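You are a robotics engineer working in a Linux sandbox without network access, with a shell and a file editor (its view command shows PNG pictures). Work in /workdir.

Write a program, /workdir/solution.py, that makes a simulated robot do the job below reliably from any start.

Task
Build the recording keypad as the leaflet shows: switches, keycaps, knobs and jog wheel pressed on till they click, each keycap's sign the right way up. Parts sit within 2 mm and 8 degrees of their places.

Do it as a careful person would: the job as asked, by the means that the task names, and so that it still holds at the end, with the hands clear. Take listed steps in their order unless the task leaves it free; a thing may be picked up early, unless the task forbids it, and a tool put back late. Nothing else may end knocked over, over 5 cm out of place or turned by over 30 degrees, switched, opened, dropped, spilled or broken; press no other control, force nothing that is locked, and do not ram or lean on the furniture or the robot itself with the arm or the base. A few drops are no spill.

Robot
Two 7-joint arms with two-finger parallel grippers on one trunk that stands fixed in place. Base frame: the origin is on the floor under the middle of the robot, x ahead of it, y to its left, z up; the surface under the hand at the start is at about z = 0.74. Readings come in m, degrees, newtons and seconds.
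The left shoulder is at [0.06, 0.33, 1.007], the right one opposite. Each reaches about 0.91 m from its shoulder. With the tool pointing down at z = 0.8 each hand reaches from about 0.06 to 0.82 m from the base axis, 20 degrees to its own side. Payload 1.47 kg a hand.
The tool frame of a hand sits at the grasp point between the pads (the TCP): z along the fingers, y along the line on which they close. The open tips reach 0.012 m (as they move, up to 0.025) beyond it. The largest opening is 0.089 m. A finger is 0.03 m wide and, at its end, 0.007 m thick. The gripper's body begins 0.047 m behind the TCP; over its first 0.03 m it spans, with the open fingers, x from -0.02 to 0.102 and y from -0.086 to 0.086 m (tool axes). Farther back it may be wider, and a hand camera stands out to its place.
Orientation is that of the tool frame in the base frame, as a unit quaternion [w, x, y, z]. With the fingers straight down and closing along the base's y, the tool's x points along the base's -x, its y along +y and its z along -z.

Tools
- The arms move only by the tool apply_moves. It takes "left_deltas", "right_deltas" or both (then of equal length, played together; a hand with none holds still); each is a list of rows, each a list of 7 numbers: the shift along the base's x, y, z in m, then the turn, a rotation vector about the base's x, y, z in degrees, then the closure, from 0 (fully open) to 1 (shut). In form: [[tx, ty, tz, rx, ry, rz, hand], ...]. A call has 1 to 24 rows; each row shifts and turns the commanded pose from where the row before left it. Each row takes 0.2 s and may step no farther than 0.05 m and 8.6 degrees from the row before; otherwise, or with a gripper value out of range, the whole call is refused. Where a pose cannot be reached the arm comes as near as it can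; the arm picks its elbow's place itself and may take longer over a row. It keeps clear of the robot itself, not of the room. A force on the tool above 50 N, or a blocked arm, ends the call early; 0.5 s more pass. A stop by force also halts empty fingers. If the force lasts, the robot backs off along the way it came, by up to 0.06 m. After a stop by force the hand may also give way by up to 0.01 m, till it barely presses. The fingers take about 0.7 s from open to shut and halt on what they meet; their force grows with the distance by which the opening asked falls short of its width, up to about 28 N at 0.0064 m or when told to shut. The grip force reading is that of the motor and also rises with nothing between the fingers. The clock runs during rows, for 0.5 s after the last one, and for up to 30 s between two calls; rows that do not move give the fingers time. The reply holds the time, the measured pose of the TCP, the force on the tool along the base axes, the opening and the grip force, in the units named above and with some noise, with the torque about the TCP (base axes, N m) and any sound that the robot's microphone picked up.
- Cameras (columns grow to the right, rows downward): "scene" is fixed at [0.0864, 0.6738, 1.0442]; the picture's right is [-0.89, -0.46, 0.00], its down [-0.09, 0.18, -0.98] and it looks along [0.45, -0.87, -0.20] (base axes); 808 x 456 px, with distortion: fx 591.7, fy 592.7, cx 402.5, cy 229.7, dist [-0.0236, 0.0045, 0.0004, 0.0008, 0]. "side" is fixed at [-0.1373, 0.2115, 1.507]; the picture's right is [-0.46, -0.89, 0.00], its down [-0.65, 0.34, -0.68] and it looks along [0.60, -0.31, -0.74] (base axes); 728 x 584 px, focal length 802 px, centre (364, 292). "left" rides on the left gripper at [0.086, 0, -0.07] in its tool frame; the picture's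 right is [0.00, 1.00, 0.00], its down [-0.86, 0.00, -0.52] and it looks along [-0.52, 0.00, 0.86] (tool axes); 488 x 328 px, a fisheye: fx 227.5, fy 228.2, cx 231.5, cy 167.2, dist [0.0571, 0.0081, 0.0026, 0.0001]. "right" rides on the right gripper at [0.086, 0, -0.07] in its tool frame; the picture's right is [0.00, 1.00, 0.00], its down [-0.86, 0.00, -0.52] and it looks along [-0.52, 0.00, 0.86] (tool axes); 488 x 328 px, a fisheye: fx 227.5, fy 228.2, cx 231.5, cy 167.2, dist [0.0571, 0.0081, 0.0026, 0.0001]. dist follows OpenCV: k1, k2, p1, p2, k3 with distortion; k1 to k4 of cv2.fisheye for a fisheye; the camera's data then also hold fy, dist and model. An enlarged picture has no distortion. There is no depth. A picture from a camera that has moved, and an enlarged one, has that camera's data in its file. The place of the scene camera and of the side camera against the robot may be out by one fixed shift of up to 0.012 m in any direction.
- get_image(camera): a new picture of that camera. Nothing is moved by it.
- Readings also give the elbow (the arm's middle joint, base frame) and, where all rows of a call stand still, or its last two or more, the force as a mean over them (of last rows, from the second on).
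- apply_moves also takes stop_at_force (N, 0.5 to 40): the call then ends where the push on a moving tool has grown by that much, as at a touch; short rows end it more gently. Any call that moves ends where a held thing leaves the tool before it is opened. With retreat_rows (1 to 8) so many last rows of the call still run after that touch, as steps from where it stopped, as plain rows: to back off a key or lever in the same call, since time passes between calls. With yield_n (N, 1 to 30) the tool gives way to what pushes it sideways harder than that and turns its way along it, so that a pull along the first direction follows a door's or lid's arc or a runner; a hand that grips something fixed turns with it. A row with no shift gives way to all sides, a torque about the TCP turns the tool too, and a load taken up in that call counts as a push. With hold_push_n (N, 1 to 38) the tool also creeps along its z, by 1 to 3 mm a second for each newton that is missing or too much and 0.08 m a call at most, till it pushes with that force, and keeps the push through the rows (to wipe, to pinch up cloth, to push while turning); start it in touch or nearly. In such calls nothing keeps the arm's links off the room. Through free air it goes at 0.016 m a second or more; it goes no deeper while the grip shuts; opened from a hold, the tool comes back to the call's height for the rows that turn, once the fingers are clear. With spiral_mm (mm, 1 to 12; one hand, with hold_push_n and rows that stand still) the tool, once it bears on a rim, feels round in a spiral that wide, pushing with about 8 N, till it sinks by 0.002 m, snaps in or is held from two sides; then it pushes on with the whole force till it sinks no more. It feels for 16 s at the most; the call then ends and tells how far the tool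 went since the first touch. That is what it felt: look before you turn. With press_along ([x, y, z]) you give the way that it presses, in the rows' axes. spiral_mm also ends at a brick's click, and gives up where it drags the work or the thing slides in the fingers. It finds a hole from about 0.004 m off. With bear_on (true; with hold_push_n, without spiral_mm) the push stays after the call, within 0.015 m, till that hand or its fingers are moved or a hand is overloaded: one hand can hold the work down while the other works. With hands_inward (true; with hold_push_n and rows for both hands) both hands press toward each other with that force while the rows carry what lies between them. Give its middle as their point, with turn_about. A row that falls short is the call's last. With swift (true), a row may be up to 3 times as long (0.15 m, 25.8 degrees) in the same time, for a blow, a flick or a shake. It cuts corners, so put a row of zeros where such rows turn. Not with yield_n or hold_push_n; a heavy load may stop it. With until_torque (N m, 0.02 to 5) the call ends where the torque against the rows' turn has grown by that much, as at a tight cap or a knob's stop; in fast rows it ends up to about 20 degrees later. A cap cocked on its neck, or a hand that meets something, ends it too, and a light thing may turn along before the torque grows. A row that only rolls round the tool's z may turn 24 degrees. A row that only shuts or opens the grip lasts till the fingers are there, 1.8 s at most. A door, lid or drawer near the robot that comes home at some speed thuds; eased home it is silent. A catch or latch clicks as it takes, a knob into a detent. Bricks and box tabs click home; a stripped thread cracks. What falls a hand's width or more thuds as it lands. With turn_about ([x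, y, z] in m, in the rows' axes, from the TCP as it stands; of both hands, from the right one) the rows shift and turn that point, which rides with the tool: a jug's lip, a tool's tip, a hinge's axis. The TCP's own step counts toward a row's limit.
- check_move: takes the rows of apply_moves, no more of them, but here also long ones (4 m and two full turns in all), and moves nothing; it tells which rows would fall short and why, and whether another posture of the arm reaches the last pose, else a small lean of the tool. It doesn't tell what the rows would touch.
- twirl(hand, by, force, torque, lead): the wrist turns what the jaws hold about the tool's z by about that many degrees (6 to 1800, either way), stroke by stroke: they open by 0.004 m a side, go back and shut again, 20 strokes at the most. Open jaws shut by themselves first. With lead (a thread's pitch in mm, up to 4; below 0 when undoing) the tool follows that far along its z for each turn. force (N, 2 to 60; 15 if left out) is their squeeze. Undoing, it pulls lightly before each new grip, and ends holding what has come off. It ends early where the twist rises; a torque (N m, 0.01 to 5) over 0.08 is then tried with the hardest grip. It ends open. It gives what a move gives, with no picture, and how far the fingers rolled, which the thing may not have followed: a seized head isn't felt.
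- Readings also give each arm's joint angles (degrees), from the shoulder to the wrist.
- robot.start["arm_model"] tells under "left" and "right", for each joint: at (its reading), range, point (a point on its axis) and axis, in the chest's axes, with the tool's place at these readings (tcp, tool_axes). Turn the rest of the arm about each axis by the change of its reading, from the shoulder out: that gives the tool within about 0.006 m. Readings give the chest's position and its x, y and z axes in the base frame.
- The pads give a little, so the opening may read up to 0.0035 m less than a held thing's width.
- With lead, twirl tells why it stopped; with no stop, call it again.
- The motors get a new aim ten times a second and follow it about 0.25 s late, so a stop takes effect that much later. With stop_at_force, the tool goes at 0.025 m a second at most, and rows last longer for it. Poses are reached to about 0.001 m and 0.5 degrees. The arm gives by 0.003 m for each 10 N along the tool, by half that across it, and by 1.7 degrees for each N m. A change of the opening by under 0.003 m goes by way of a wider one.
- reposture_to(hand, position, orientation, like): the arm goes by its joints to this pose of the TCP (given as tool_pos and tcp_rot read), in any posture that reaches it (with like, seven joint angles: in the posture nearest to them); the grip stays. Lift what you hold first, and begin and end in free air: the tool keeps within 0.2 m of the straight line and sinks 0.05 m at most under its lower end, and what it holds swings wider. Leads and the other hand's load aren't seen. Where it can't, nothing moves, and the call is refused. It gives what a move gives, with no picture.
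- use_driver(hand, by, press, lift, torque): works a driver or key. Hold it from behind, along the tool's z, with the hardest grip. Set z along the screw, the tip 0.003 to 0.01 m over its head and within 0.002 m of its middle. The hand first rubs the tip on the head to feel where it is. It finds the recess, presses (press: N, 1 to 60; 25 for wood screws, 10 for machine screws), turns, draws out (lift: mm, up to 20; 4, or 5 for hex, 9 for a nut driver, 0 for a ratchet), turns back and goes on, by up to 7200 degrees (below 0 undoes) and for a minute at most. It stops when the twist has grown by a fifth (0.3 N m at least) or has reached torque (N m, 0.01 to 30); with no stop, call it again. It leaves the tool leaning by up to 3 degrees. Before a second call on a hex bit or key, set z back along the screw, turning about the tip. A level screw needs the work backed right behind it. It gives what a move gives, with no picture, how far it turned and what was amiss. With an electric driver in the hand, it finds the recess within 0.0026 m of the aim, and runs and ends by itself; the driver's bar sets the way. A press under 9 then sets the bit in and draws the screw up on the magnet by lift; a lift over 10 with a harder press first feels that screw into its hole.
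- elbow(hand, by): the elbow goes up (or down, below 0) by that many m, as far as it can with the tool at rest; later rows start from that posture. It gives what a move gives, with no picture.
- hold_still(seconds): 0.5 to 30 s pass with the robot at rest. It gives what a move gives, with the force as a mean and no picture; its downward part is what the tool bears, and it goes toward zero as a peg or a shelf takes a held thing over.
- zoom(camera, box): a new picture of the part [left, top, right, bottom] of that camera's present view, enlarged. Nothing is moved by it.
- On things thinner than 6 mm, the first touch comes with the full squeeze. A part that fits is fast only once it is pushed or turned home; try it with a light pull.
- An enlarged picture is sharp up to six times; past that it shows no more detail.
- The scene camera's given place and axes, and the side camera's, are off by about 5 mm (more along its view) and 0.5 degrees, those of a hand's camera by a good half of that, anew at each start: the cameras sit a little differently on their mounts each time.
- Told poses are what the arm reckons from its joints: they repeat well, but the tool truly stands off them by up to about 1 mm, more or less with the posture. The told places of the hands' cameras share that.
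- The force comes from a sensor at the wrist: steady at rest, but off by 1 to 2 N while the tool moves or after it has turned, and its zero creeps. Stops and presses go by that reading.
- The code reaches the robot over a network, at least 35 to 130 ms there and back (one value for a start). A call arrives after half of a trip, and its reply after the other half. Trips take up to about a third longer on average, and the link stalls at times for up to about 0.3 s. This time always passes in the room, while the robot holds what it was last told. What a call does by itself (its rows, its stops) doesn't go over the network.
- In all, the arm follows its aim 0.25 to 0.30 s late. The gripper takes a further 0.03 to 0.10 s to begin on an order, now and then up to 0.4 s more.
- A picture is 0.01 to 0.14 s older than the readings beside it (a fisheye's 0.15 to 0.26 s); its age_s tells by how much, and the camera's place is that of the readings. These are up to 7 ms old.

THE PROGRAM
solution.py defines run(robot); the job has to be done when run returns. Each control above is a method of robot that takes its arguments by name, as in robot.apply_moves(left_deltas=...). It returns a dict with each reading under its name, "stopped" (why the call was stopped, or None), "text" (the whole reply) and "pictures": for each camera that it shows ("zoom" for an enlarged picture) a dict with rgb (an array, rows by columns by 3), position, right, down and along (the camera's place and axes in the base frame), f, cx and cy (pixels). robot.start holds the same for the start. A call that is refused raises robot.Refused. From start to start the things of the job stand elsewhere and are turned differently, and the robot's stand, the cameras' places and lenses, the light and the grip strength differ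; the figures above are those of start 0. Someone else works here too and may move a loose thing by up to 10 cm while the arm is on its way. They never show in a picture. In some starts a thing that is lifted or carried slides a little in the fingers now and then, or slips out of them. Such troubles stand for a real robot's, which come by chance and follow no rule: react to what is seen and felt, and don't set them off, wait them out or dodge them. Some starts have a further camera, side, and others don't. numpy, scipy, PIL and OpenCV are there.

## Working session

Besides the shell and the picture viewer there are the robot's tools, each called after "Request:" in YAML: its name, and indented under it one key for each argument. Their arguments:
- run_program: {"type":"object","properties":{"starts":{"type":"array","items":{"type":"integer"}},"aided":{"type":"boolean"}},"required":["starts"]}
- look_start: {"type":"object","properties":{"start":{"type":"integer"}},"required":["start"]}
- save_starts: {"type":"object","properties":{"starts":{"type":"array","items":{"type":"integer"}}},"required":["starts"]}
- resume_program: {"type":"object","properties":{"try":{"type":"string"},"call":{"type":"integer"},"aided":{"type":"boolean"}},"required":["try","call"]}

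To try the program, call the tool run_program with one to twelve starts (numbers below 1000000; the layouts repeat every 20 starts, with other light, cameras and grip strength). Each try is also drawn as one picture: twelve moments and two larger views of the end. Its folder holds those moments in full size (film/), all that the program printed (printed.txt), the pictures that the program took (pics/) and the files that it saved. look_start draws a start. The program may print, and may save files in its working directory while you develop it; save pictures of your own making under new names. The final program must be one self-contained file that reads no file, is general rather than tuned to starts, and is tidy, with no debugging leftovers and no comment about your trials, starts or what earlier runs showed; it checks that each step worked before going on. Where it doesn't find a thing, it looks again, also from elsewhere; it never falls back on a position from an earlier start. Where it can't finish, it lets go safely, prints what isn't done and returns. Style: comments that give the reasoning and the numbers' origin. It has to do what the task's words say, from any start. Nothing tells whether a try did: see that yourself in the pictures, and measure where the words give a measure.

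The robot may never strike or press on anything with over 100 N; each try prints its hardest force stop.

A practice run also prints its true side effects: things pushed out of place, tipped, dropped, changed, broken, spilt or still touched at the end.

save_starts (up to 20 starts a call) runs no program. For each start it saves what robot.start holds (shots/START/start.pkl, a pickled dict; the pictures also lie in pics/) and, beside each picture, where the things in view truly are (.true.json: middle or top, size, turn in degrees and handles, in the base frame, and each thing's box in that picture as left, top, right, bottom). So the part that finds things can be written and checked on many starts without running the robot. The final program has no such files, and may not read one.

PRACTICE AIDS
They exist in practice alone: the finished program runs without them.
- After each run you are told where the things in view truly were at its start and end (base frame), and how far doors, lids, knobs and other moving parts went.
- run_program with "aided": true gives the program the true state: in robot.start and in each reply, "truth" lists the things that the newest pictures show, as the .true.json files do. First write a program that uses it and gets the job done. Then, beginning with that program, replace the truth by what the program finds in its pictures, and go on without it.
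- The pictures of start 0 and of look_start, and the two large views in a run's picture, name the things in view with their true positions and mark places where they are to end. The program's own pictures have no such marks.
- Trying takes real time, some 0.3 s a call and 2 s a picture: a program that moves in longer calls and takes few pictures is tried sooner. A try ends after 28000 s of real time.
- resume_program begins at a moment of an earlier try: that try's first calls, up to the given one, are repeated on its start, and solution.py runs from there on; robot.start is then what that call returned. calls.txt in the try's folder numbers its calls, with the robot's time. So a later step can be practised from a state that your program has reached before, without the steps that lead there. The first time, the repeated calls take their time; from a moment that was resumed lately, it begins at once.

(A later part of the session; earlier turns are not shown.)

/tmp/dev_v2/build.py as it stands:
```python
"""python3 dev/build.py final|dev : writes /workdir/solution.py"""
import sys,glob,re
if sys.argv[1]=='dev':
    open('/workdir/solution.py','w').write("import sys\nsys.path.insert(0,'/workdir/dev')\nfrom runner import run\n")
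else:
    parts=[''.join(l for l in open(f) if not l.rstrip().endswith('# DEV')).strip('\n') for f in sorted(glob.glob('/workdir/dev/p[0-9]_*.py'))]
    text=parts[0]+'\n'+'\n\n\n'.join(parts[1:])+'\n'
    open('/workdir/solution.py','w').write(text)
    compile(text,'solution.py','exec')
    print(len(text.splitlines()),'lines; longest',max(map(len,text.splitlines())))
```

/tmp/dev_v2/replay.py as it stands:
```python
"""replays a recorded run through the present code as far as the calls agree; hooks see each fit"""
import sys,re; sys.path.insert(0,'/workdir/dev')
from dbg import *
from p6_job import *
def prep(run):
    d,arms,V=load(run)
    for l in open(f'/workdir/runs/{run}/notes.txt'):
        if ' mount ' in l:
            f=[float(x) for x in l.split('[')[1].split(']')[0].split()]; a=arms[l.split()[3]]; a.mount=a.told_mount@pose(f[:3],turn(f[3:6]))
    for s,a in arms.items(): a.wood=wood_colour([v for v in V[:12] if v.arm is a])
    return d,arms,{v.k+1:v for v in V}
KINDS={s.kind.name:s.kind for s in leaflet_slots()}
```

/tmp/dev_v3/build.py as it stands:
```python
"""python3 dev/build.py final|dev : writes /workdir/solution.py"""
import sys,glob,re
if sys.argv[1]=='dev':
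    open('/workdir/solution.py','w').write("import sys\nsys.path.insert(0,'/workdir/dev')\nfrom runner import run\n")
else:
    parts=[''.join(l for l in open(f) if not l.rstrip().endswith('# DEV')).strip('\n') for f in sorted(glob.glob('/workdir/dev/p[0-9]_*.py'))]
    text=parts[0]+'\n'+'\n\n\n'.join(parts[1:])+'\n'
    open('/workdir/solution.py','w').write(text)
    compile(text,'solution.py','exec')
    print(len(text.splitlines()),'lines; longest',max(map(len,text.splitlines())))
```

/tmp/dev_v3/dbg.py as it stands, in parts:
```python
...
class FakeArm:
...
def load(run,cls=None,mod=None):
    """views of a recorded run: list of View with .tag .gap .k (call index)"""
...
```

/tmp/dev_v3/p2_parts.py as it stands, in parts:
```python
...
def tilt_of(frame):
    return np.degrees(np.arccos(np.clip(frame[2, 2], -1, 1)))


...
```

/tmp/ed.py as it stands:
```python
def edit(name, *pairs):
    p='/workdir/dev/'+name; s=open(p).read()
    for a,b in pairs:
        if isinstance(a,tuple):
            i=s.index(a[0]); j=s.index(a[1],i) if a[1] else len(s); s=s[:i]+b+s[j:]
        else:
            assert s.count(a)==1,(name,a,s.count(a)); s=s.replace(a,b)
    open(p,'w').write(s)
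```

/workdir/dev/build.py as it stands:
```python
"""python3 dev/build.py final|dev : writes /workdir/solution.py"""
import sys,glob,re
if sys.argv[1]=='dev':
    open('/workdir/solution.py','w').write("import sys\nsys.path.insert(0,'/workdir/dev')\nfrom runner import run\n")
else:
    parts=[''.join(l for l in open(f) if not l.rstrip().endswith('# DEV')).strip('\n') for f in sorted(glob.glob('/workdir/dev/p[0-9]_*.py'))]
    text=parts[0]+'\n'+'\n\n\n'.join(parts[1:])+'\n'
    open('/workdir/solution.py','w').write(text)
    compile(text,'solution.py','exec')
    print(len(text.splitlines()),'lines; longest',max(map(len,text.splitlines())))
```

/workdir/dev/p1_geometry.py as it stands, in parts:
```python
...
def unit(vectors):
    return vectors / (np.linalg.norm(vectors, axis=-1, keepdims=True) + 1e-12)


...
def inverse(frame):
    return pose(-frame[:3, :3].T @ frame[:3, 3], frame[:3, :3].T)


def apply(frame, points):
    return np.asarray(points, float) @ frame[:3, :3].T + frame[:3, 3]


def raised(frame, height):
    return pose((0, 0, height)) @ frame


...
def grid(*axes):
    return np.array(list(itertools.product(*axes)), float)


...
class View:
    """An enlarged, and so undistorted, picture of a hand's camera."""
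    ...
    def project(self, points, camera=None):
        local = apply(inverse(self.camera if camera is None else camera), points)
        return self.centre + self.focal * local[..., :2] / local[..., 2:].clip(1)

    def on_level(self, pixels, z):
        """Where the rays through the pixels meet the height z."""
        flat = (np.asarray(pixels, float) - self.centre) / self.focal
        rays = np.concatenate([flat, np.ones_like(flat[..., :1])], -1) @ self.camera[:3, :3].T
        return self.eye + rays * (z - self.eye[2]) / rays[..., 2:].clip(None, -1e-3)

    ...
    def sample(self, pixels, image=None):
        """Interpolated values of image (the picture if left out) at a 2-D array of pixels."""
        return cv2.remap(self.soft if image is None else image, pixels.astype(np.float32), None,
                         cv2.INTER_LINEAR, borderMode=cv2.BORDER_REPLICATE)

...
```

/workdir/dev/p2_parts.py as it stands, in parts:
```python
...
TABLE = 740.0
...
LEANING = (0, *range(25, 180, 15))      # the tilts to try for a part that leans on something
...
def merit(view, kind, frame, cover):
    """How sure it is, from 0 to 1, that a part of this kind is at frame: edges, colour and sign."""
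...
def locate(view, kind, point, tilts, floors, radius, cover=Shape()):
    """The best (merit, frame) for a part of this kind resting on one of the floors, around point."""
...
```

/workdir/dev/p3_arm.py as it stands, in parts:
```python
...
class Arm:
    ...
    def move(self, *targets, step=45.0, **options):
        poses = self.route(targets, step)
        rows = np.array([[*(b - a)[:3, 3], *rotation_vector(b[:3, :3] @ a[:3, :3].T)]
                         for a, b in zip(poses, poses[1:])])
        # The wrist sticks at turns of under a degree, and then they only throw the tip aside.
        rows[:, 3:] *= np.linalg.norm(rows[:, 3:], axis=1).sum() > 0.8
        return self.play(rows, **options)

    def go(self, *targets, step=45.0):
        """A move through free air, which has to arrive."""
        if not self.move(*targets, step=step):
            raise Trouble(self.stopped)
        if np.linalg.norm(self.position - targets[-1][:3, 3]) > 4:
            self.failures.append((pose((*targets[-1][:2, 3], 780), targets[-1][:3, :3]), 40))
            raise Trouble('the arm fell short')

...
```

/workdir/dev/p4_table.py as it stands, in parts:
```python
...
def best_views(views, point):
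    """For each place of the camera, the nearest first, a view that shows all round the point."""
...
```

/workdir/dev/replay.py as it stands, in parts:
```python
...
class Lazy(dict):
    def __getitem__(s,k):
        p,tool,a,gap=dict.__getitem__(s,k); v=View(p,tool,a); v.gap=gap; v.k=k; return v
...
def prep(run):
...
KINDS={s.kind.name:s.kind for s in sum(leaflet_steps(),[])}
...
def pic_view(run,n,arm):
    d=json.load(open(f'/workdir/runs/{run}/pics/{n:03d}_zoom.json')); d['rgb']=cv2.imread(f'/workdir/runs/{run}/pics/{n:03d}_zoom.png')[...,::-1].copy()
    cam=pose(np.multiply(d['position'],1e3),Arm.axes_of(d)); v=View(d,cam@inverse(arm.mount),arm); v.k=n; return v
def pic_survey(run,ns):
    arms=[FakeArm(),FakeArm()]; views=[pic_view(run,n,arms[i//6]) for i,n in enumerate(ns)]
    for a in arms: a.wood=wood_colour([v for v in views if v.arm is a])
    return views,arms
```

View /workdir/view/w7.png

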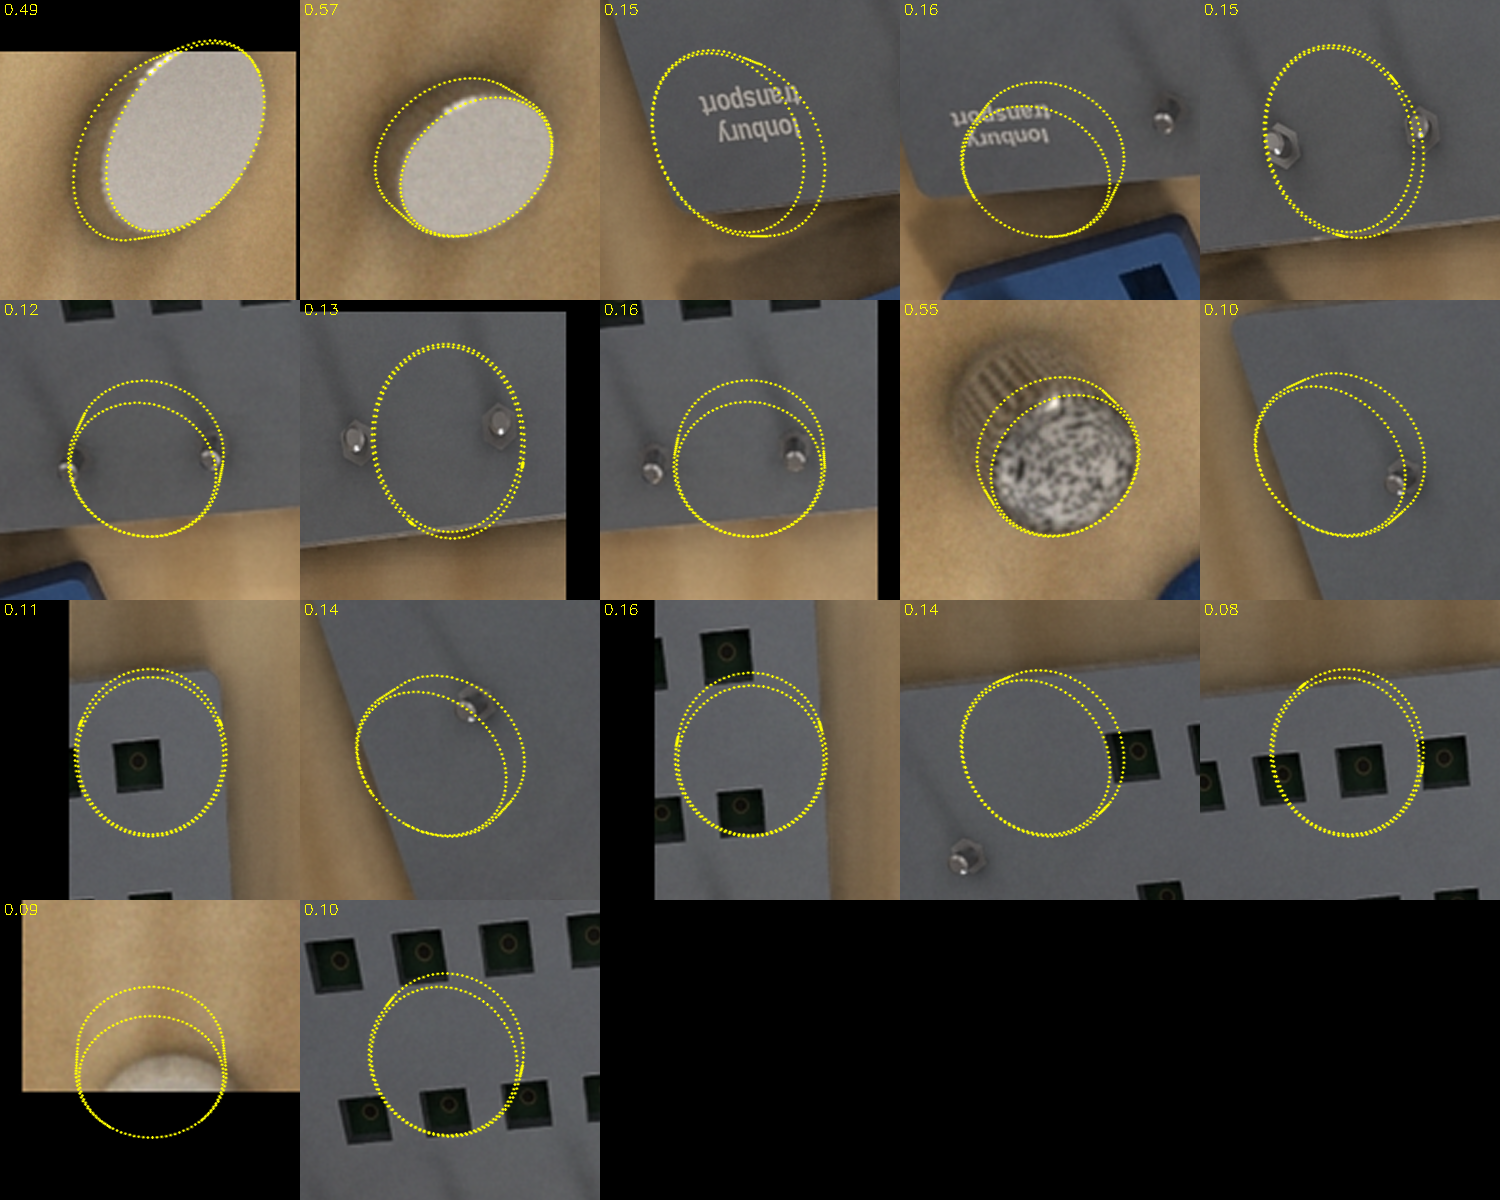

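```bash
cd /workdir; grep -h "inspect jog" runs/01[23]_*/notes.txt | head -50; cat > /tmp/w2.py <<'E'
import sys,glob,re; sys.path.insert(0,'/workdir/dev')
from replay import *
out=[]
for f in sorted(glob.glob('/workdir/runs/01[23]_*/notes.txt')):
    run=f.split('/')[-2]; L=[l for l in open(f) if re.search(r'inspect (jog wheel|\w+ knob) ',l) and '([' in l][:7]
    if not L: continue
    d,arms,V=prep(run)
    for l in L:
        k=int(l.split()[0]); name=re.search(r'inspect (jog wheel|\w+ knob)',l).group(1); sc=float(l.split(name)[1].split()[0])
        m=[float(x) for x in l.split('([')[1].split(']')[0].split(',')]
        p,tool,a,gap=dict.__getitem__(V,k)
        out.append(dict(run=run,k=k,name=name,sc=sc,m=m,p=p,tool=tool,mount=a.mount,wood=a.wood,gap=gap))
    del d,V
pickle.dump(out,open('/workdir/data/round_inspects.pk','wb')); print(len(out))
E
timeout 570 python3 /tmp/w2.py
```

```text
386 t528 inspect jog wheel 0.72 (([ 678.6, -305.9,  747.8]), 0, 0)
470 t638 inspect jog wheel 0.75 (([ 676.9, -157.8,  748. ]), 0, 0)
445 t602 inspect jog wheel 0.69 (([ 677.5, -305.1,  748. ]), 0, 0)
379 t507 inspect jog wheel 0.65 (([ 577.9, -257.9,  748. ]), 0, 0)
376 t499 inspect jog wheel 0.73 (([ 582.6, -119.1,  747.5]), 0, 0)
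412 t580 inspect jog wheel 0.76 (([ 601.9, -249.8,  748.1]), 0, 0)
369 t518 inspect jog wheel 0.82 (([ 650.9, -204.2,  748. ]), 0, 0)
400 t560 inspect jog wheel 0.77 (([ 649.9, -203.3,  748. ]), 0, 0)
431 t609 inspect jog wheel 0.8 (([ 650. , -203.3,  748. ]), 0, 0)
462 t651 inspect jog wheel 0.82 (([ 650.8, -204.6,  748. ]), 0, 0)
493 t690 inspect jog wheel 0.81 (([ 651.1, -203.7,  748. ]), 0, 0)
524 t738 inspect jog wheel 0.83 (([ 651.4, -203.7,  748. ]), 0, 0)
555 t782 inspect jog wheel 0.83 (([ 651. , -203.4,  747.9]), 0, 0)
586 t824 inspect jog wheel 0.85 (([ 651.2, -203.8,  747.9]), 0, 0)
617 t871 inspect jog wheel 0.8 (([ 650.6, -203.4,  747.9]), 0, 0)
648 t916 inspect jog wheel 0.79 (([ 650.2, -203.7,  748. ]), 0, 0)
679 t961 inspect jog wheel 0.79 (([ 650.7, -203.3,  748. ]), 0, 0)
710 t1009 inspect jog wheel 0.79 (([ 650.7, -203.4,  748. ]), 0, 0)
741 t1051 inspect jog wheel 0.79 (([ 650.4, -203.5,  748. ]), 0, 0)
772 t1092 inspect jog wheel 0.83 (([ 649.8, -203.4,  747.8]), 0, 0)
803 t1140 inspect jog wheel 0.81 (([ 648.8, -203.6,  747.9]), 0, 0)
834 t1182 inspect jog wheel 0.82 (([ 649. , -203.1,  747.9]), 0, 0)
865 t1223 inspect jog wheel 0.8 (([ 649. , -203. ,  747.9]), 0, 0)
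896 t1273 inspect jog wheel 0.78 (([ 649.1, -202.7,  748. ]), 0, 0)
927 t1316 inspect jog wheel 0.79 (([ 649.3, -202.4,  748. ]), 0, 0)
958 t1358 inspect jog wheel 0.79 (([ 649.2, -202.4,  748. ]), 0, 0)
989 t1407 inspect jog wheel 0.69 (([ 648.9, -203.7,  747.8]), 0, 0)
1020 t1450 inspect jog wheel 0.79 (([ 649.2, -202.5,  748. ]), 0, 0)
1051 t1493 inspect jog wheel 0.82 (([ 649.2, -203.3,  748. ]), 0, 0)
1082 t1541 inspect jog wheel 0.81 (([ 649.3, -203.4,  748. ]), 0, 0)
378 t521 inspect jog wheel 0.78 (([ 661.3, -379.6,  747.9]), 0, 0)
462 t712 inspect jog wheel 0.7 (([ 631.6, -294.5,  747.6]), 180, 180)
473 t734 inspect jog wheel 0.63 (([ 539.1, -294.1,  762. ]), 100, 90)
504 t782 inspect jog wheel 0.46 (([ 500.5, -453.1,  777.6]), -56, 71)
535 t830 inspect jog wheel 0.63 (([ 539.7, -293.7,  762. ]), 100, 90)
566 t882 inspect jog wheel 0.24 (([ 499.2, -449.6,  761.9]), 177, 90)
568 t888 inspect jog wheel 0.45 (([ 483.4, -452.2,  761.9]), -51, 58)
597 t934 inspect jog wheel 0.31 (([ 505.7, -449.6,  761.9]), 148, 90)
599 t940 inspect jog wheel 0.5 (([ 492.4, -450.5,  775.7]), -32, 42)
630 t988 inspect jog wheel 0.64 (([ 540.5, -293.8,  761.9]), 99, 90)
661 t1042 inspect jog wheel 0.22 (([ 499.3, -451.6,  762. ]), 175, 90)
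663 t1048 inspect jog wheel 0.46 (([ 497.9, -456.9,  776.8]), -64, 71)
694 t1095 inspect jog wheel 0.2 (([ 493.3, -448.9,  762. ]), -176, 90)
696 t1102 inspect jog wheel 0.44 (([ 485.1, -453.2,  770.4]), -36, 71)
723 t1140 inspect jog wheel 0.54 (([ 540.3, -293. ,  761.9]), -81, 89)
752 t1190 inspect jog wheel 0.11 (([511.2, -76.7, 792.7]), 9, 56)
754 t1198 inspect jog wheel 0.32 (([512. , -57.6, 785.1]), 8, 87)
779 t1236 inspect jog wheel 0.15 (([475. , -50.3, 762. ]), -81, 90)
781 t1244 inspect jog wheel 0.47 (([510.1, -32. , 769.3]), 11, 86)
812 t1293 inspect jog wheel 0.64 (([ 539.2, -294. ,  761.9]), 100, 90)
94
```

```bash
cd /workdir; cat > /tmp/w3.py <<'E'
import sys,glob,re; sys.path.insert(0,'/workdir/dev')
from replay import *
def rough(view,kind,frame):
    foot=apply(inverse(frame),view.eye)[2]<0; z=0 if foot else kind.height
    # 17 x 17 samples over the middle of the face
    n=15; steps=np.linspace(-0.3,0.3,n)*kind.width
    light=np.log(view.sample(view.project(apply(frame,grid(steps,steps,[z]))).reshape(n,n,2)).mean(-1)+8)
    tv=np.hypot(*np.gradient(light)).mean()*n
    lap=abs(ndimage.laplace(light))[1:-1,1:-1].mean()
    return tv,lap,light.std()
R=pickle.load(open('/workdir/data/round_inspects.pk','rb')); ims=[]
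for r in R:
    a=FakeArm(); a.mount=r['mount']; a.wood=r['wood']; v=View(r['p'],r['tool'],a); kind=KINDS[r['name']]
    sc,fr=locate(v,kind,np.array(r['m']),(0,),[TABLE],14)
    if fr is None: continue
    print(r['run'],r['k'],r['name'],r['sc'],round(sc,2),np.round(rough(v,kind,fr),3))
run='014_start36'; views,arms=pic_survey(run,[7,8,10,11,14,15,19,20,23,24,26,27]); kind=KINDS['jog wheel']
for n in 489,491,520,537,565,613,657,705,752,804,1042,1091,1133:
    v=pic_view(run,n,arms[0]); p=v.on_level(v.size/2,748)
    sc,fr=locate(v,kind,p,(0,),[TABLE],14); print(n,round(sc,2),np.round(rough(v,kind,fr),3))
for p in ([720,-135,752],[620,-310,752]):
  for v in best_views(views,np.array(p,float))[:2]:
    sc,fr=locate(v,kind,np.array(p,float),(0,),[TABLE],8); print(p,v.k,round(sc,2),np.round(rough(v,kind,fr),3))
E
timeout 570 python3 /tmp/w3.py
```

```text
012_start0 319 gold knob 0.79 0.81 [0.07 0.01 0.01]
012_start0 336 teal knob 0.78 0.85 [0.08 0.01 0.01]
012_start0 355 pink knob 0.7 0.65 [0.1  0.03 0.01]
012_start0 386 jog wheel 0.72 0.73 [0.75 0.05 0.13]
012_start1 330 gold knob 0.79 0.8 [0.11 0.02 0.01]
012_start1 378 gold knob 0.78 0.78 [0.1  0.02 0.01]
012_start1 408 gold knob 0.73 0.7 [0.11 0.02 0.02]
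012_start1 425 teal knob 0.75 0.75 [0.14 0.03 0.02]
012_start1 453 pink knob 0.78 0.76 [0.11 0.02 0.02]
012_start1 470 jog wheel 0.75 0.73 [0.23 0.02 0.05]
012_start20 367 gold knob 0.77 0.8 [0.16 0.03 0.02]
012_start20 400 teal knob 0.79 0.78 [0.21 0.04 0.03]
012_start20 419 pink knob 0.63 0.61 [0.26 0.06 0.02]
012_start20 445 jog wheel 0.69 0.69 [0.22 0.04 0.04]
012_start3 326 gold knob 0.66 0.68 [0.12 0.02 0.02]
012_start3 344 teal knob 0.72 0.76 [0.13 0.03 0.02]
012_start3 362 pink knob 0.76 0.73 [0.12 0.01 0.03]
012_start3 379 jog wheel 0.65 0.67 [0.26 0.03 0.07]
012_start4 322 gold knob 0.81 0.83 [0.09 0.01 0.01]
012_start4 340 teal knob 0.8 0.82 [0.08 0.02 0.01]
012_start4 358 pink knob 0.8 0.82 [0.07 0.01 0.01]
012_start4 376 jog wheel 0.73 0.79 [0.25 0.02 0.06]
012_start5 350 gold knob 0.75 0.75 [0.1  0.02 0.01]
012_start5 368 teal knob 0.77 0.79 [0.13 0.02 0.02]
012_start5 384 pink knob 0.75 0.76 [0.15 0.02 0.02]
012_start5 395 pink knob 0.73 0.77 [0.06 0.01 0.01]
012_start5 412 jog wheel 0.76 0.79 [0.29 0.02 0.08]
013_start10 313 gold knob 0.66 0.66 [0.21 0.05 0.03]
013_start10 331 teal knob 0.71 0.71 [0.24 0.05 0.03]
013_start10 349 pink knob 0.65 0.65 [0.16 0.03 0.02]
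013_start10 369 jog wheel 0.82 0.82 [0.23 0.02 0.06]
013_start10 400 jog wheel 0.77 0.77 [0.15 0.02 0.03]
013_start10 431 jog wheel 0.8 0.8 [0.13 0.02 0.02]
013_start10 462 jog wheel 0.82 0.82 [0.24 0.02 0.06]
013_start11 320 gold knob 0.78 0.78 [0.11 0.02 0.01]
013_start11 337 teal knob 0.73 0.73 [0.12 0.02 0.02]
013_start11 357 pink knob 0.81 0.8 [0.1  0.02 0.01]
013_start11 378 jog wheel 0.78 0.78 [0.58 0.05 0.09]
013_start12 380 gold knob 0.7 0.7 [0.15 0.03 0.03]
013_start12 398 teal knob 0.71 0.71 [0.22 0.05 0.02]
013_start12 414 pink knob 0.0 0.0 [1.88 0.26 0.44]
013_start12 416 pink knob 0.0 0.0 [1.94 0.25 0.46]
013_start12 441 pink knob 0.61 0.61 [0.27 0.03 0.05]
013_start12 462 jog wheel 0.7 0.68 [0.25 0.03 0.04]
013_start12 473 jog wheel 0.63 0.22 [1.   0.19 0.24]
013_start13 334 gold knob 0.81 0.81 [0.14 0.03 0.02]
013_start13 350 teal knob 0.77 0.77 [0.19 0.04 0.03]
013_start13 368 pink knob 0.78 0.78 [0.11 0.02 0.02]
013_start13 386 jog wheel 0.79 0.79 [0.29 0.02 0.07]
013_start13 415 jog wheel 0.73 0.73 [0.27 0.03 0.04]
013_start13 444 jog wheel 0.66 0.67 [0.27 0.03 0.04]
013_start13 473 jog wheel 0.05 0.04 [0.29 0.03 0.05]
013_start14 737 gold knob 0.58 0.58 [0.28 0.06 0.03]
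013_start14 752 teal knob 0.66 0.67 [0.33 0.08 0.03]
013_start14 769 pink knob 0.61 0.6 [0.18 0.04 0.02]
013_start14 781 pink knob 0.74 0.74 [0.14 0.03 0.02]
013_start14 801 jog wheel 0.65 0.65 [0.2  0.03 0.04]
013_start15 323 gold knob 0.81 0.81 [0.09 0.01 0.01]
013_start15 338 teal knob 0.84 0.83 [0.09 0.02 0.01]
013_start15 356 pink knob 0.8 0.8 [0.1  0.02 0.02]
013_start15 376 jog wheel 0.12 0.04 [0.26 0.03 0.05]
013_start15 378 jog wheel 0.1 0.06 [0.42 0.03 0.11]
013_start15 405 jog wheel 0.74 0.73 [0.17 0.02 0.04]
013_start16 710 gold knob 0.81 0.81 [0.08 0.01 0.01]
013_start16 728 teal knob 0.78 0.78 [0.09 0.02 0.01]
013_start16 744 pink knob 0.81 0.82 [0.07 0.01 0.01]
013_start16 761 jog wheel 0.73 0.73 [0.12 0.01 0.03]
013_start16 792 jog wheel 0.69 0.68 [0.09 0.01 0.02]
013_start16 823 jog wheel 0.75 0.76 [0.16 0.01 0.04]
013_start16 854 jog wheel 0.79 0.79 [0.16 0.01 0.04]
013_start17 407 gold knob 0.76 0.76 [0.17 0.04 0.02]
013_start17 424 teal knob 0.78 0.77 [0.16 0.04 0.01]
013_start17 441 pink knob 0.75 0.75 [0.16 0.03 0.02]
013_start17 461 jog wheel 0.7 0.7 [0.25 0.03 0.06]
013_start18 745 gold knob 0.76 0.76 [0.11 0.02 0.02]
013_start18 762 teal knob 0.76 0.76 [0.1  0.02 0.01]
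013_start18 779 pink knob 0.75 0.75 [0.1  0.01 0.03]
013_start18 798 jog wheel 0.81 0.81 [0.2  0.02 0.06]
013_start18 829 jog wheel 0.78 0.79 [0.21 0.02 0.06]
013_start18 860 jog wheel 0.77 0.78 [0.29 0.02 0.08]
013_start18 891 jog wheel 0.75 0.75 [0.18 0.02 0.05]
013_start6 327 gold knob 0.78 0.78 [0.07 0.01 0.01]
013_start6 345 teal knob 0.74 0.74 [0.08 0.01 0.01]
013_start6 361 pink knob 0.7 0.7 [0.07 0.01 0.01]
013_start6 382 jog wheel 0.74 0.75 [0.14 0.02 0.02]
013_start7 353 gold knob 0.64 0.65 [0.17 0.04 0.02]
013_start7 367 teal knob 0.68 0.68 [0.25 0.05 0.03]
013_start7 384 pink knob 0.64 0.64 [0.15 0.03 0.02]
013_start7 398 jog wheel 0.72 0.72 [0.16 0.03 0.02]
013_start9 336 gold knob 0.81 0.81 [0.12 0.02 0.03]
013_start9 353 teal knob 0.8 0.8 [0.13 0.03 0.02]
013_start9 371 pink knob 0.75 0.75 [0.1  0.02 0.02]
013_start9 382 pink knob 0.73 0.72 [0.1  0.01 0.02]
013_start9 399 jog wheel 0.78 0.78 [0.22 0.01 0.06]
489 0.09 [3.76 0.87 0.28]
491 0.11 [3.74 0.85 0.28]
520 0.53 [1.78 0.32 0.18]
537 0.56 [2.29 0.39 0.23]
565 0.52 [2.37 0.43 0.24]
613 0.54 [2.38 0.56 0.25]
657 0.54 [2.74 0.54 0.28]
705 0.53 [2.38 0.4  0.23]
752 0.57 [2.52 0.56 0.29]
804 0.58 [2.29 0.42 0.23]
1042 0.54 [2.24 0.38 0.22]
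1091 0.55 [2.15 0.34 0.23]
1133 0.54 [0.14 0.02 0.03]
[720, -135, 752] 11 0.49 [0.12 0.03 0.02]
[720, -135, 752] 15 0.57 [0.11 0.02 0.01]
[620, -310, 752] 11 0.55 [1.7  0.26 0.14]
```

```bash
cd /workdir; cat /tmp/v.py; timeout 200 python3 /tmp/v.py 013_start12 462 473 535 630 723 812; grep -h "^4[67][0-9] " runs/013_start12/notes.txt | cut -c1-200
```

```text
import sys; sys.path.insert(0,'/workdir/dev')
from dbg import *
ims=[];lab=[]
for a in sys.argv[1:]:
    if '_' in a: d=pickle.load(open(f'/workdir/runs/{a}/log.pkl','rb')); run=a; continue
    ims.append(cv2.resize(np.ascontiguousarray(d['log'][int(a)-1]['reply']['pictures']['zoom']['rgb'][...,::-1]),(360,360),interpolation=cv2.INTER_AREA)); lab.append(run+' '+a)
mont(ims,'/workdir/view/v.png',min(4,len(ims)),1,lab)
462 t712 inspect jog wheel 0.7 (([ 631.6, -294.5,  747.6]), 180, 180)
462 t712 plan right 0.8 move [ 632. -284.  766.] tw -95 lean 56 [ 544. -300.  762.] -82 [-9.5  0.  19.4]
465 t720 grip 43.5 [0.2 0.1 1.1] [ 14  55  13  80 -59  86 141]
467 t724 hold 0.58 [-1.6  0.1 -0. ] [0.  0.1 0. ] gap 43.5
469 t729 down [-0.1  0.3  0.2] -34 [-0.1 -0.4  0.3] True
473 t734 examine 0.63 0.4 90 93
473 t734 inspect jog wheel 0.63 (([ 539.1, -294.1,  762. ]), 100, 90)
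473 t734 plan right 0.4 move [ 542. -311.  774.] tw -82 lean -34 [ 539. -294.  740.] -86 [-7.   0.  19.4]
476 t743 grip 42.5 [ 0.3 -0.2  0.4] [-51  38  44 116  10  48  62]
476 t743 TROUBLE the fingers did not close on the jog wheel
```

View /workdir/view/v.png

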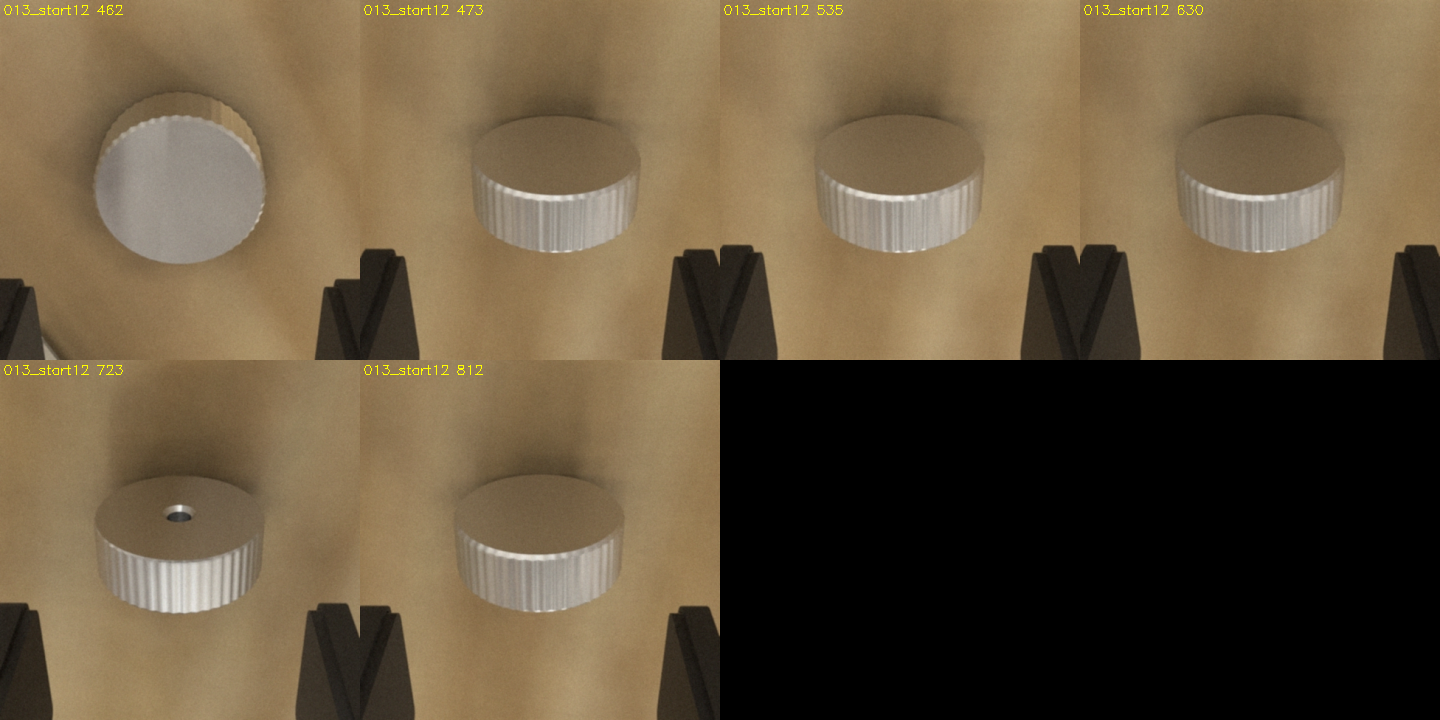

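```bash
cd /workdir; cp -r dev /tmp/dev_v4; python3 - <<'E'
import sys; sys.path.insert(0,'/tmp')
from ed import edit
edit('p2_parts',
(('def bore_as_expected','def merit('),'''def end_match(view, kind, frame):
    """How well, from 0 to 1, the end of a knob that faces the camera is plain, but for the bore in its foot.

    This tells the wheel from the microphone's mesh head and capsule holder, which have its size and colour.
    """
    sight = apply(inverse(frame), view.eye) - kind.middle
    if abs(sight[2]) < 0.25 * np.linalg.norm(sight):        # seen too nearly edge on to tell
        return 1.0
    steps = np.linspace(-0.4, 0.4, 21) * kind.width
    points = grid(steps, steps, [kind.height * (sight[2] > 0)]).reshape(21, 21, 3)
    light = np.log(view.sample(view.project(apply(frame, points))).mean(-1) + 8)
    radius = np.linalg.norm(points[..., :2], axis=2)
    # Shade and grain bend a plain face's brightness by up to 0.08 from point to point, a pattern by 0.25.
    rough = abs(ndimage.laplace(light))[(5.5 < radius) & (radius < 0.36 * kind.width)].mean()
    bore_shows = light[radius < 4.5].std() > 0.1
    return min(1.0, 0.1 / rough) * (1.0 if bore_shows == (sight[2] < 0) else 0.6)


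'''),
('''    elif not kind.period and not bore_as_expected(view, kind, frame):
        score *= 0.6
''','''    elif not kind.period:
        score *= end_match(view, kind, frame)
'''))
edit('p6_job',("            arm.go(raised(arm.tool, kind.stroke + 6), step=5)\n","            arm.move(raised(arm.tool, kind.stroke + 12), step=5)\n"))
E
grep -n "def merit" -B3 -A10 dev/p2_parts.py | head -30
cat > /tmp/w4.py <<'E'
import sys,glob,re; sys.path.insert(0,'/workdir/dev')
from replay import *
def parts(view,kind,frame):
    sight = apply(inverse(frame), view.eye) - kind.middle
    steps = np.linspace(-0.4, 0.4, 21) * kind.width
    points = grid(steps, steps, [kind.height * (sight[2] > 0)]).reshape(21, 21, 3)
    light = np.log(view.sample(view.project(apply(frame, points))).mean(-1) + 8)
    radius = np.linalg.norm(points[..., :2], axis=2)
    return np.round([unit(sight)[2],abs(ndimage.laplace(light))[(5.5 < radius) & (radius < 0.36 * kind.width)].mean(),light[radius < 4.5].std(),end_match(view,kind,frame)],2)
if __name__=='__main__':
  R=pickle.load(open('/workdir/data/round_inspects.pk','rb')); A=[]
  for r in R:
    a=FakeArm(); a.mount=r['mount']; a.wood=r['wood']; v=View(r['p'],r['tool'],a); kind=KINDS[r['name']]
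    sc,fr=locate(v,kind,np.array(r['m']),(0,),[TABLE],14)
    if fr is None or r['sc']<0.5: continue
    A.append(parts(v,kind,fr))
    if A[-1][3]<1: print(r['run'],r['k'],r['name'],r['sc'],round(sc,2),A[-1])
  print(np.percentile(A,[0,50,90,97,100],axis=0))
  run='014_start36'; views,arms=pic_survey(run,[7,8,10,11,14,15,19,20,23,24,26,27]); kind=KINDS['jog wheel']
  for n in 489,520,537,613,752,1133:
    v=pic_view(run,n,arms[0]); p=v.on_level(v.size/2,748)
    sc,fr=locate(v,kind,p,kind.tilts,[TABLE],14); print(n,round(sc,2),round(tilt_of(fr)),parts(v,kind,fr))
    sc,fr=locate(v,kind,p,LEANING,[TABLE-3,TABLE+7,TABLE+17],14); print(n,'leaning',round(sc,2),round(tilt_of(fr)),parts(v,kind,fr))
  for p in ([720,-135,752],[620,-310,752]):
    for v in best_views(views,np.array(p,float))[:2]:
      sc,fr=locate(v,kind,np.array(p,float),kind.tilts,[TABLE],8); print(p,v.k,round(sc,2),round(tilt_of(fr)),parts(v,kind,fr))
  d,arms,V=prep('013_start12')
  for k in 462,473,723:
    v=V[k]; p=v.on_level(v.size/2,755); sc,fr=locate(v,kind,p,kind.tilts,[TABLE],14); print(k,round(sc,2),round(tilt_of(fr)),parts(v,kind,fr))
E
timeout 570 python3 /tmp/w4.py
```

```text
191-    return foot_shows == (middle < 0.8 * rim)
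192-
193-
194:def merit(view, kind, frame, cover):
195-    """How sure it is, from 0 to 1, that a part of this kind is at frame: edges, colour and sign."""
196-    shape = kind.shape if tilt_of(frame) < UPRIGHT else kind.body
197-    score = view.agreement(shape.at(frame), cover) * min(1.0, 2 * colour_match(view, shape.at(frame), cover))
198-    if kind.sign:               # without the sign to go by, there is less to be sure of
199-        score *= np.clip(sign_match(view, kind, frame), 0, 1) ** 2 if shape is kind.shape else 0.7
200-    elif not kind.period and not bore_as_expected(view, kind, frame):
201-        score *= 0.6
202-    return score
203-
204-Traceback (most recent call last):
  File "<stdin>", line 3, in <module>
  File "/tmp/ed.py", line 2, in edit
    p='/workdir/dev/'+name; s=open(p).read()
                              ~~~~^^^
FileNotFoundError: [Errno 2] No such file or directory: '/workdir/dev/p2_parts'
Traceback (most recent call last):
  File "/tmp/w4.py", line 16, in <module>
    A.append(parts(v,kind,fr))
             ~~~~~^^^^^^^^^^^
  File "/tmp/w4.py", line 9, in parts
    return np.round([unit(sight)[2],abs(ndimage.laplace(light))[(5.5 < radius) & (radius < 0.36 * kind.width)].mean(),light[radius < 4.5].std(),end_match(view,kind,frame)],2)
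                                                                                                                                                ^^^^^^^^^
NameError: name 'end_match' is not defined
```

```bash
cd /workdir; cat /tmp/ed.py; python3 - <<'E'
import sys; sys.path.insert(0,'/tmp')
from ed import edit
edit('p2_parts.py',
(('def bore_as_expected','def merit('),'''def end_match(view, kind, frame):
    """How well, from 0 to 1, the end of a knob that faces the camera is plain, but for the bore in its foot.

    This tells the wheel from the microphone's mesh head and capsule holder, which have its size and colour.
    """
    sight = apply(inverse(frame), view.eye) - kind.middle
    if abs(sight[2]) < 0.25 * np.linalg.norm(sight):        # seen too nearly edge on to tell
        return 1.0
    steps = np.linspace(-0.4, 0.4, 21) * kind.width
    points = grid(steps, steps, [kind.height * (sight[2] > 0)]).reshape(21, 21, 3)
    light = np.log(view.sample(view.project(apply(frame, points))).mean(-1) + 8)
    radius = np.linalg.norm(points[..., :2], axis=2)
    # Shade and grain bend a plain face's brightness by up to 0.08 from point to point, a pattern by 0.25.
    rough = abs(ndimage.laplace(light))[(5.5 < radius) & (radius < 0.36 * kind.width)].mean()
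    bore_shows = light[radius < 4.5].std() > 0.1
    return min(1.0, 0.1 / rough) * (1.0 if bore_shows == (sight[2] < 0) else 0.6)


'''),
('''    elif not kind.period and not bore_as_expected(view, kind, frame):
        score *= 0.6
''','''    elif not kind.period:
        score *= end_match(view, kind, frame)
'''))
edit('p6_job.py',("            arm.go(raised(arm.tool, kind.stroke + 6), step=5)\n","            arm.move(raised(arm.tool, kind.stroke + 12), step=5)\n"))
E
grep -n "def merit" -B3 -A10 dev/p2_parts.py | head -30; timeout 570 python3 /tmp/w4.py
```

```text
def edit(name, *pairs):
    p='/workdir/dev/'+name; s=open(p).read()
    for a,b in pairs:
        if isinstance(a,tuple):
            i=s.index(a[0]); j=s.index(a[1],i) if a[1] else len(s); s=s[:i]+b+s[j:]
        else:
            assert s.count(a)==1,(name,a,s.count(a)); s=s.replace(a,b)
    open(p,'w').write(s)
201-    return min(1.0, 0.1 / rough) * (1.0 if bore_shows == (sight[2] < 0) else 0.6)
202-
203-
204:def merit(view, kind, frame, cover):
205-    """How sure it is, from 0 to 1, that a part of this kind is at frame: edges, colour and sign."""
206-    shape = kind.shape if tilt_of(frame) < UPRIGHT else kind.body
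207-    score = view.agreement(shape.at(frame), cover) * min(1.0, 2 * colour_match(view, shape.at(frame), cover))
208-    if kind.sign:               # without the sign to go by, there is less to be sure of
209-        score *= np.clip(sign_match(view, kind, frame), 0, 1) ** 2 if shape is kind.shape else 0.7
210-    elif not kind.period:
211-        score *= end_match(view, kind, frame)
212-    return score
213-
214-
013_start12 473 jog wheel 0.63 0.09 [0.85 0.14 0.3  0.42]
[[0.85 0.01 0.   0.42]
 [0.87 0.02 0.01 1.  ]
 [0.88 0.05 0.03 1.  ]
 [0.88 0.06 0.04 1.  ]
 [0.97 0.14 0.3  1.  ]]
489 0.2 91 [-0.06  0.58  0.19  1.  ]
489 leaning 0.18 83 [0.02 1.22 0.34 1.  ]
520 0.17 89 [0.48 0.08 0.1  0.6 ]
520 leaning 0.33 83 [0.55 0.08 0.06 1.  ]
537 0.25 89 [0.47 0.09 0.09 1.  ]
537 leaning 0.29 56 [0.09 0.38 0.21 1.  ]
613 0.25 90 [-0.47  0.08  0.12  1.  ]
613 leaning 0.36 83 [0.56 0.06 0.06 1.  ]
752 0.26 91 [-0.49  0.09  0.1   1.  ]
752 leaning 0.33 84 [0.56 0.07 0.07 1.  ]
1133 0.54 0 [0.87 0.02 0.01 1.  ]
1133 leaning 0.78 0 [0.87 0.02 0.01 1.  ]
[720, -135, 752] 11 0.49 0 [0.86 0.02 0.01 1.  ]
[720, -135, 752] 15 0.57 0 [0.82 0.02 0.01 1.  ]
[620, -310, 752] 11 0.18 180 [-0.91  0.26  0.12  0.39]
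462 0.68 0 [0.87 0.04 0.01 1.  ]
473 0.64 90 [0.51 0.04 0.01 1.  ]
723 0.56 89 [-0.52  0.06  0.39  1.  ]
```

```bash
cd /workdir; python3 dev/build.py dev; rm -rf runs/00[2-9]_*/pics runs/01[01]_*/pics
```

```text
(no output)
```

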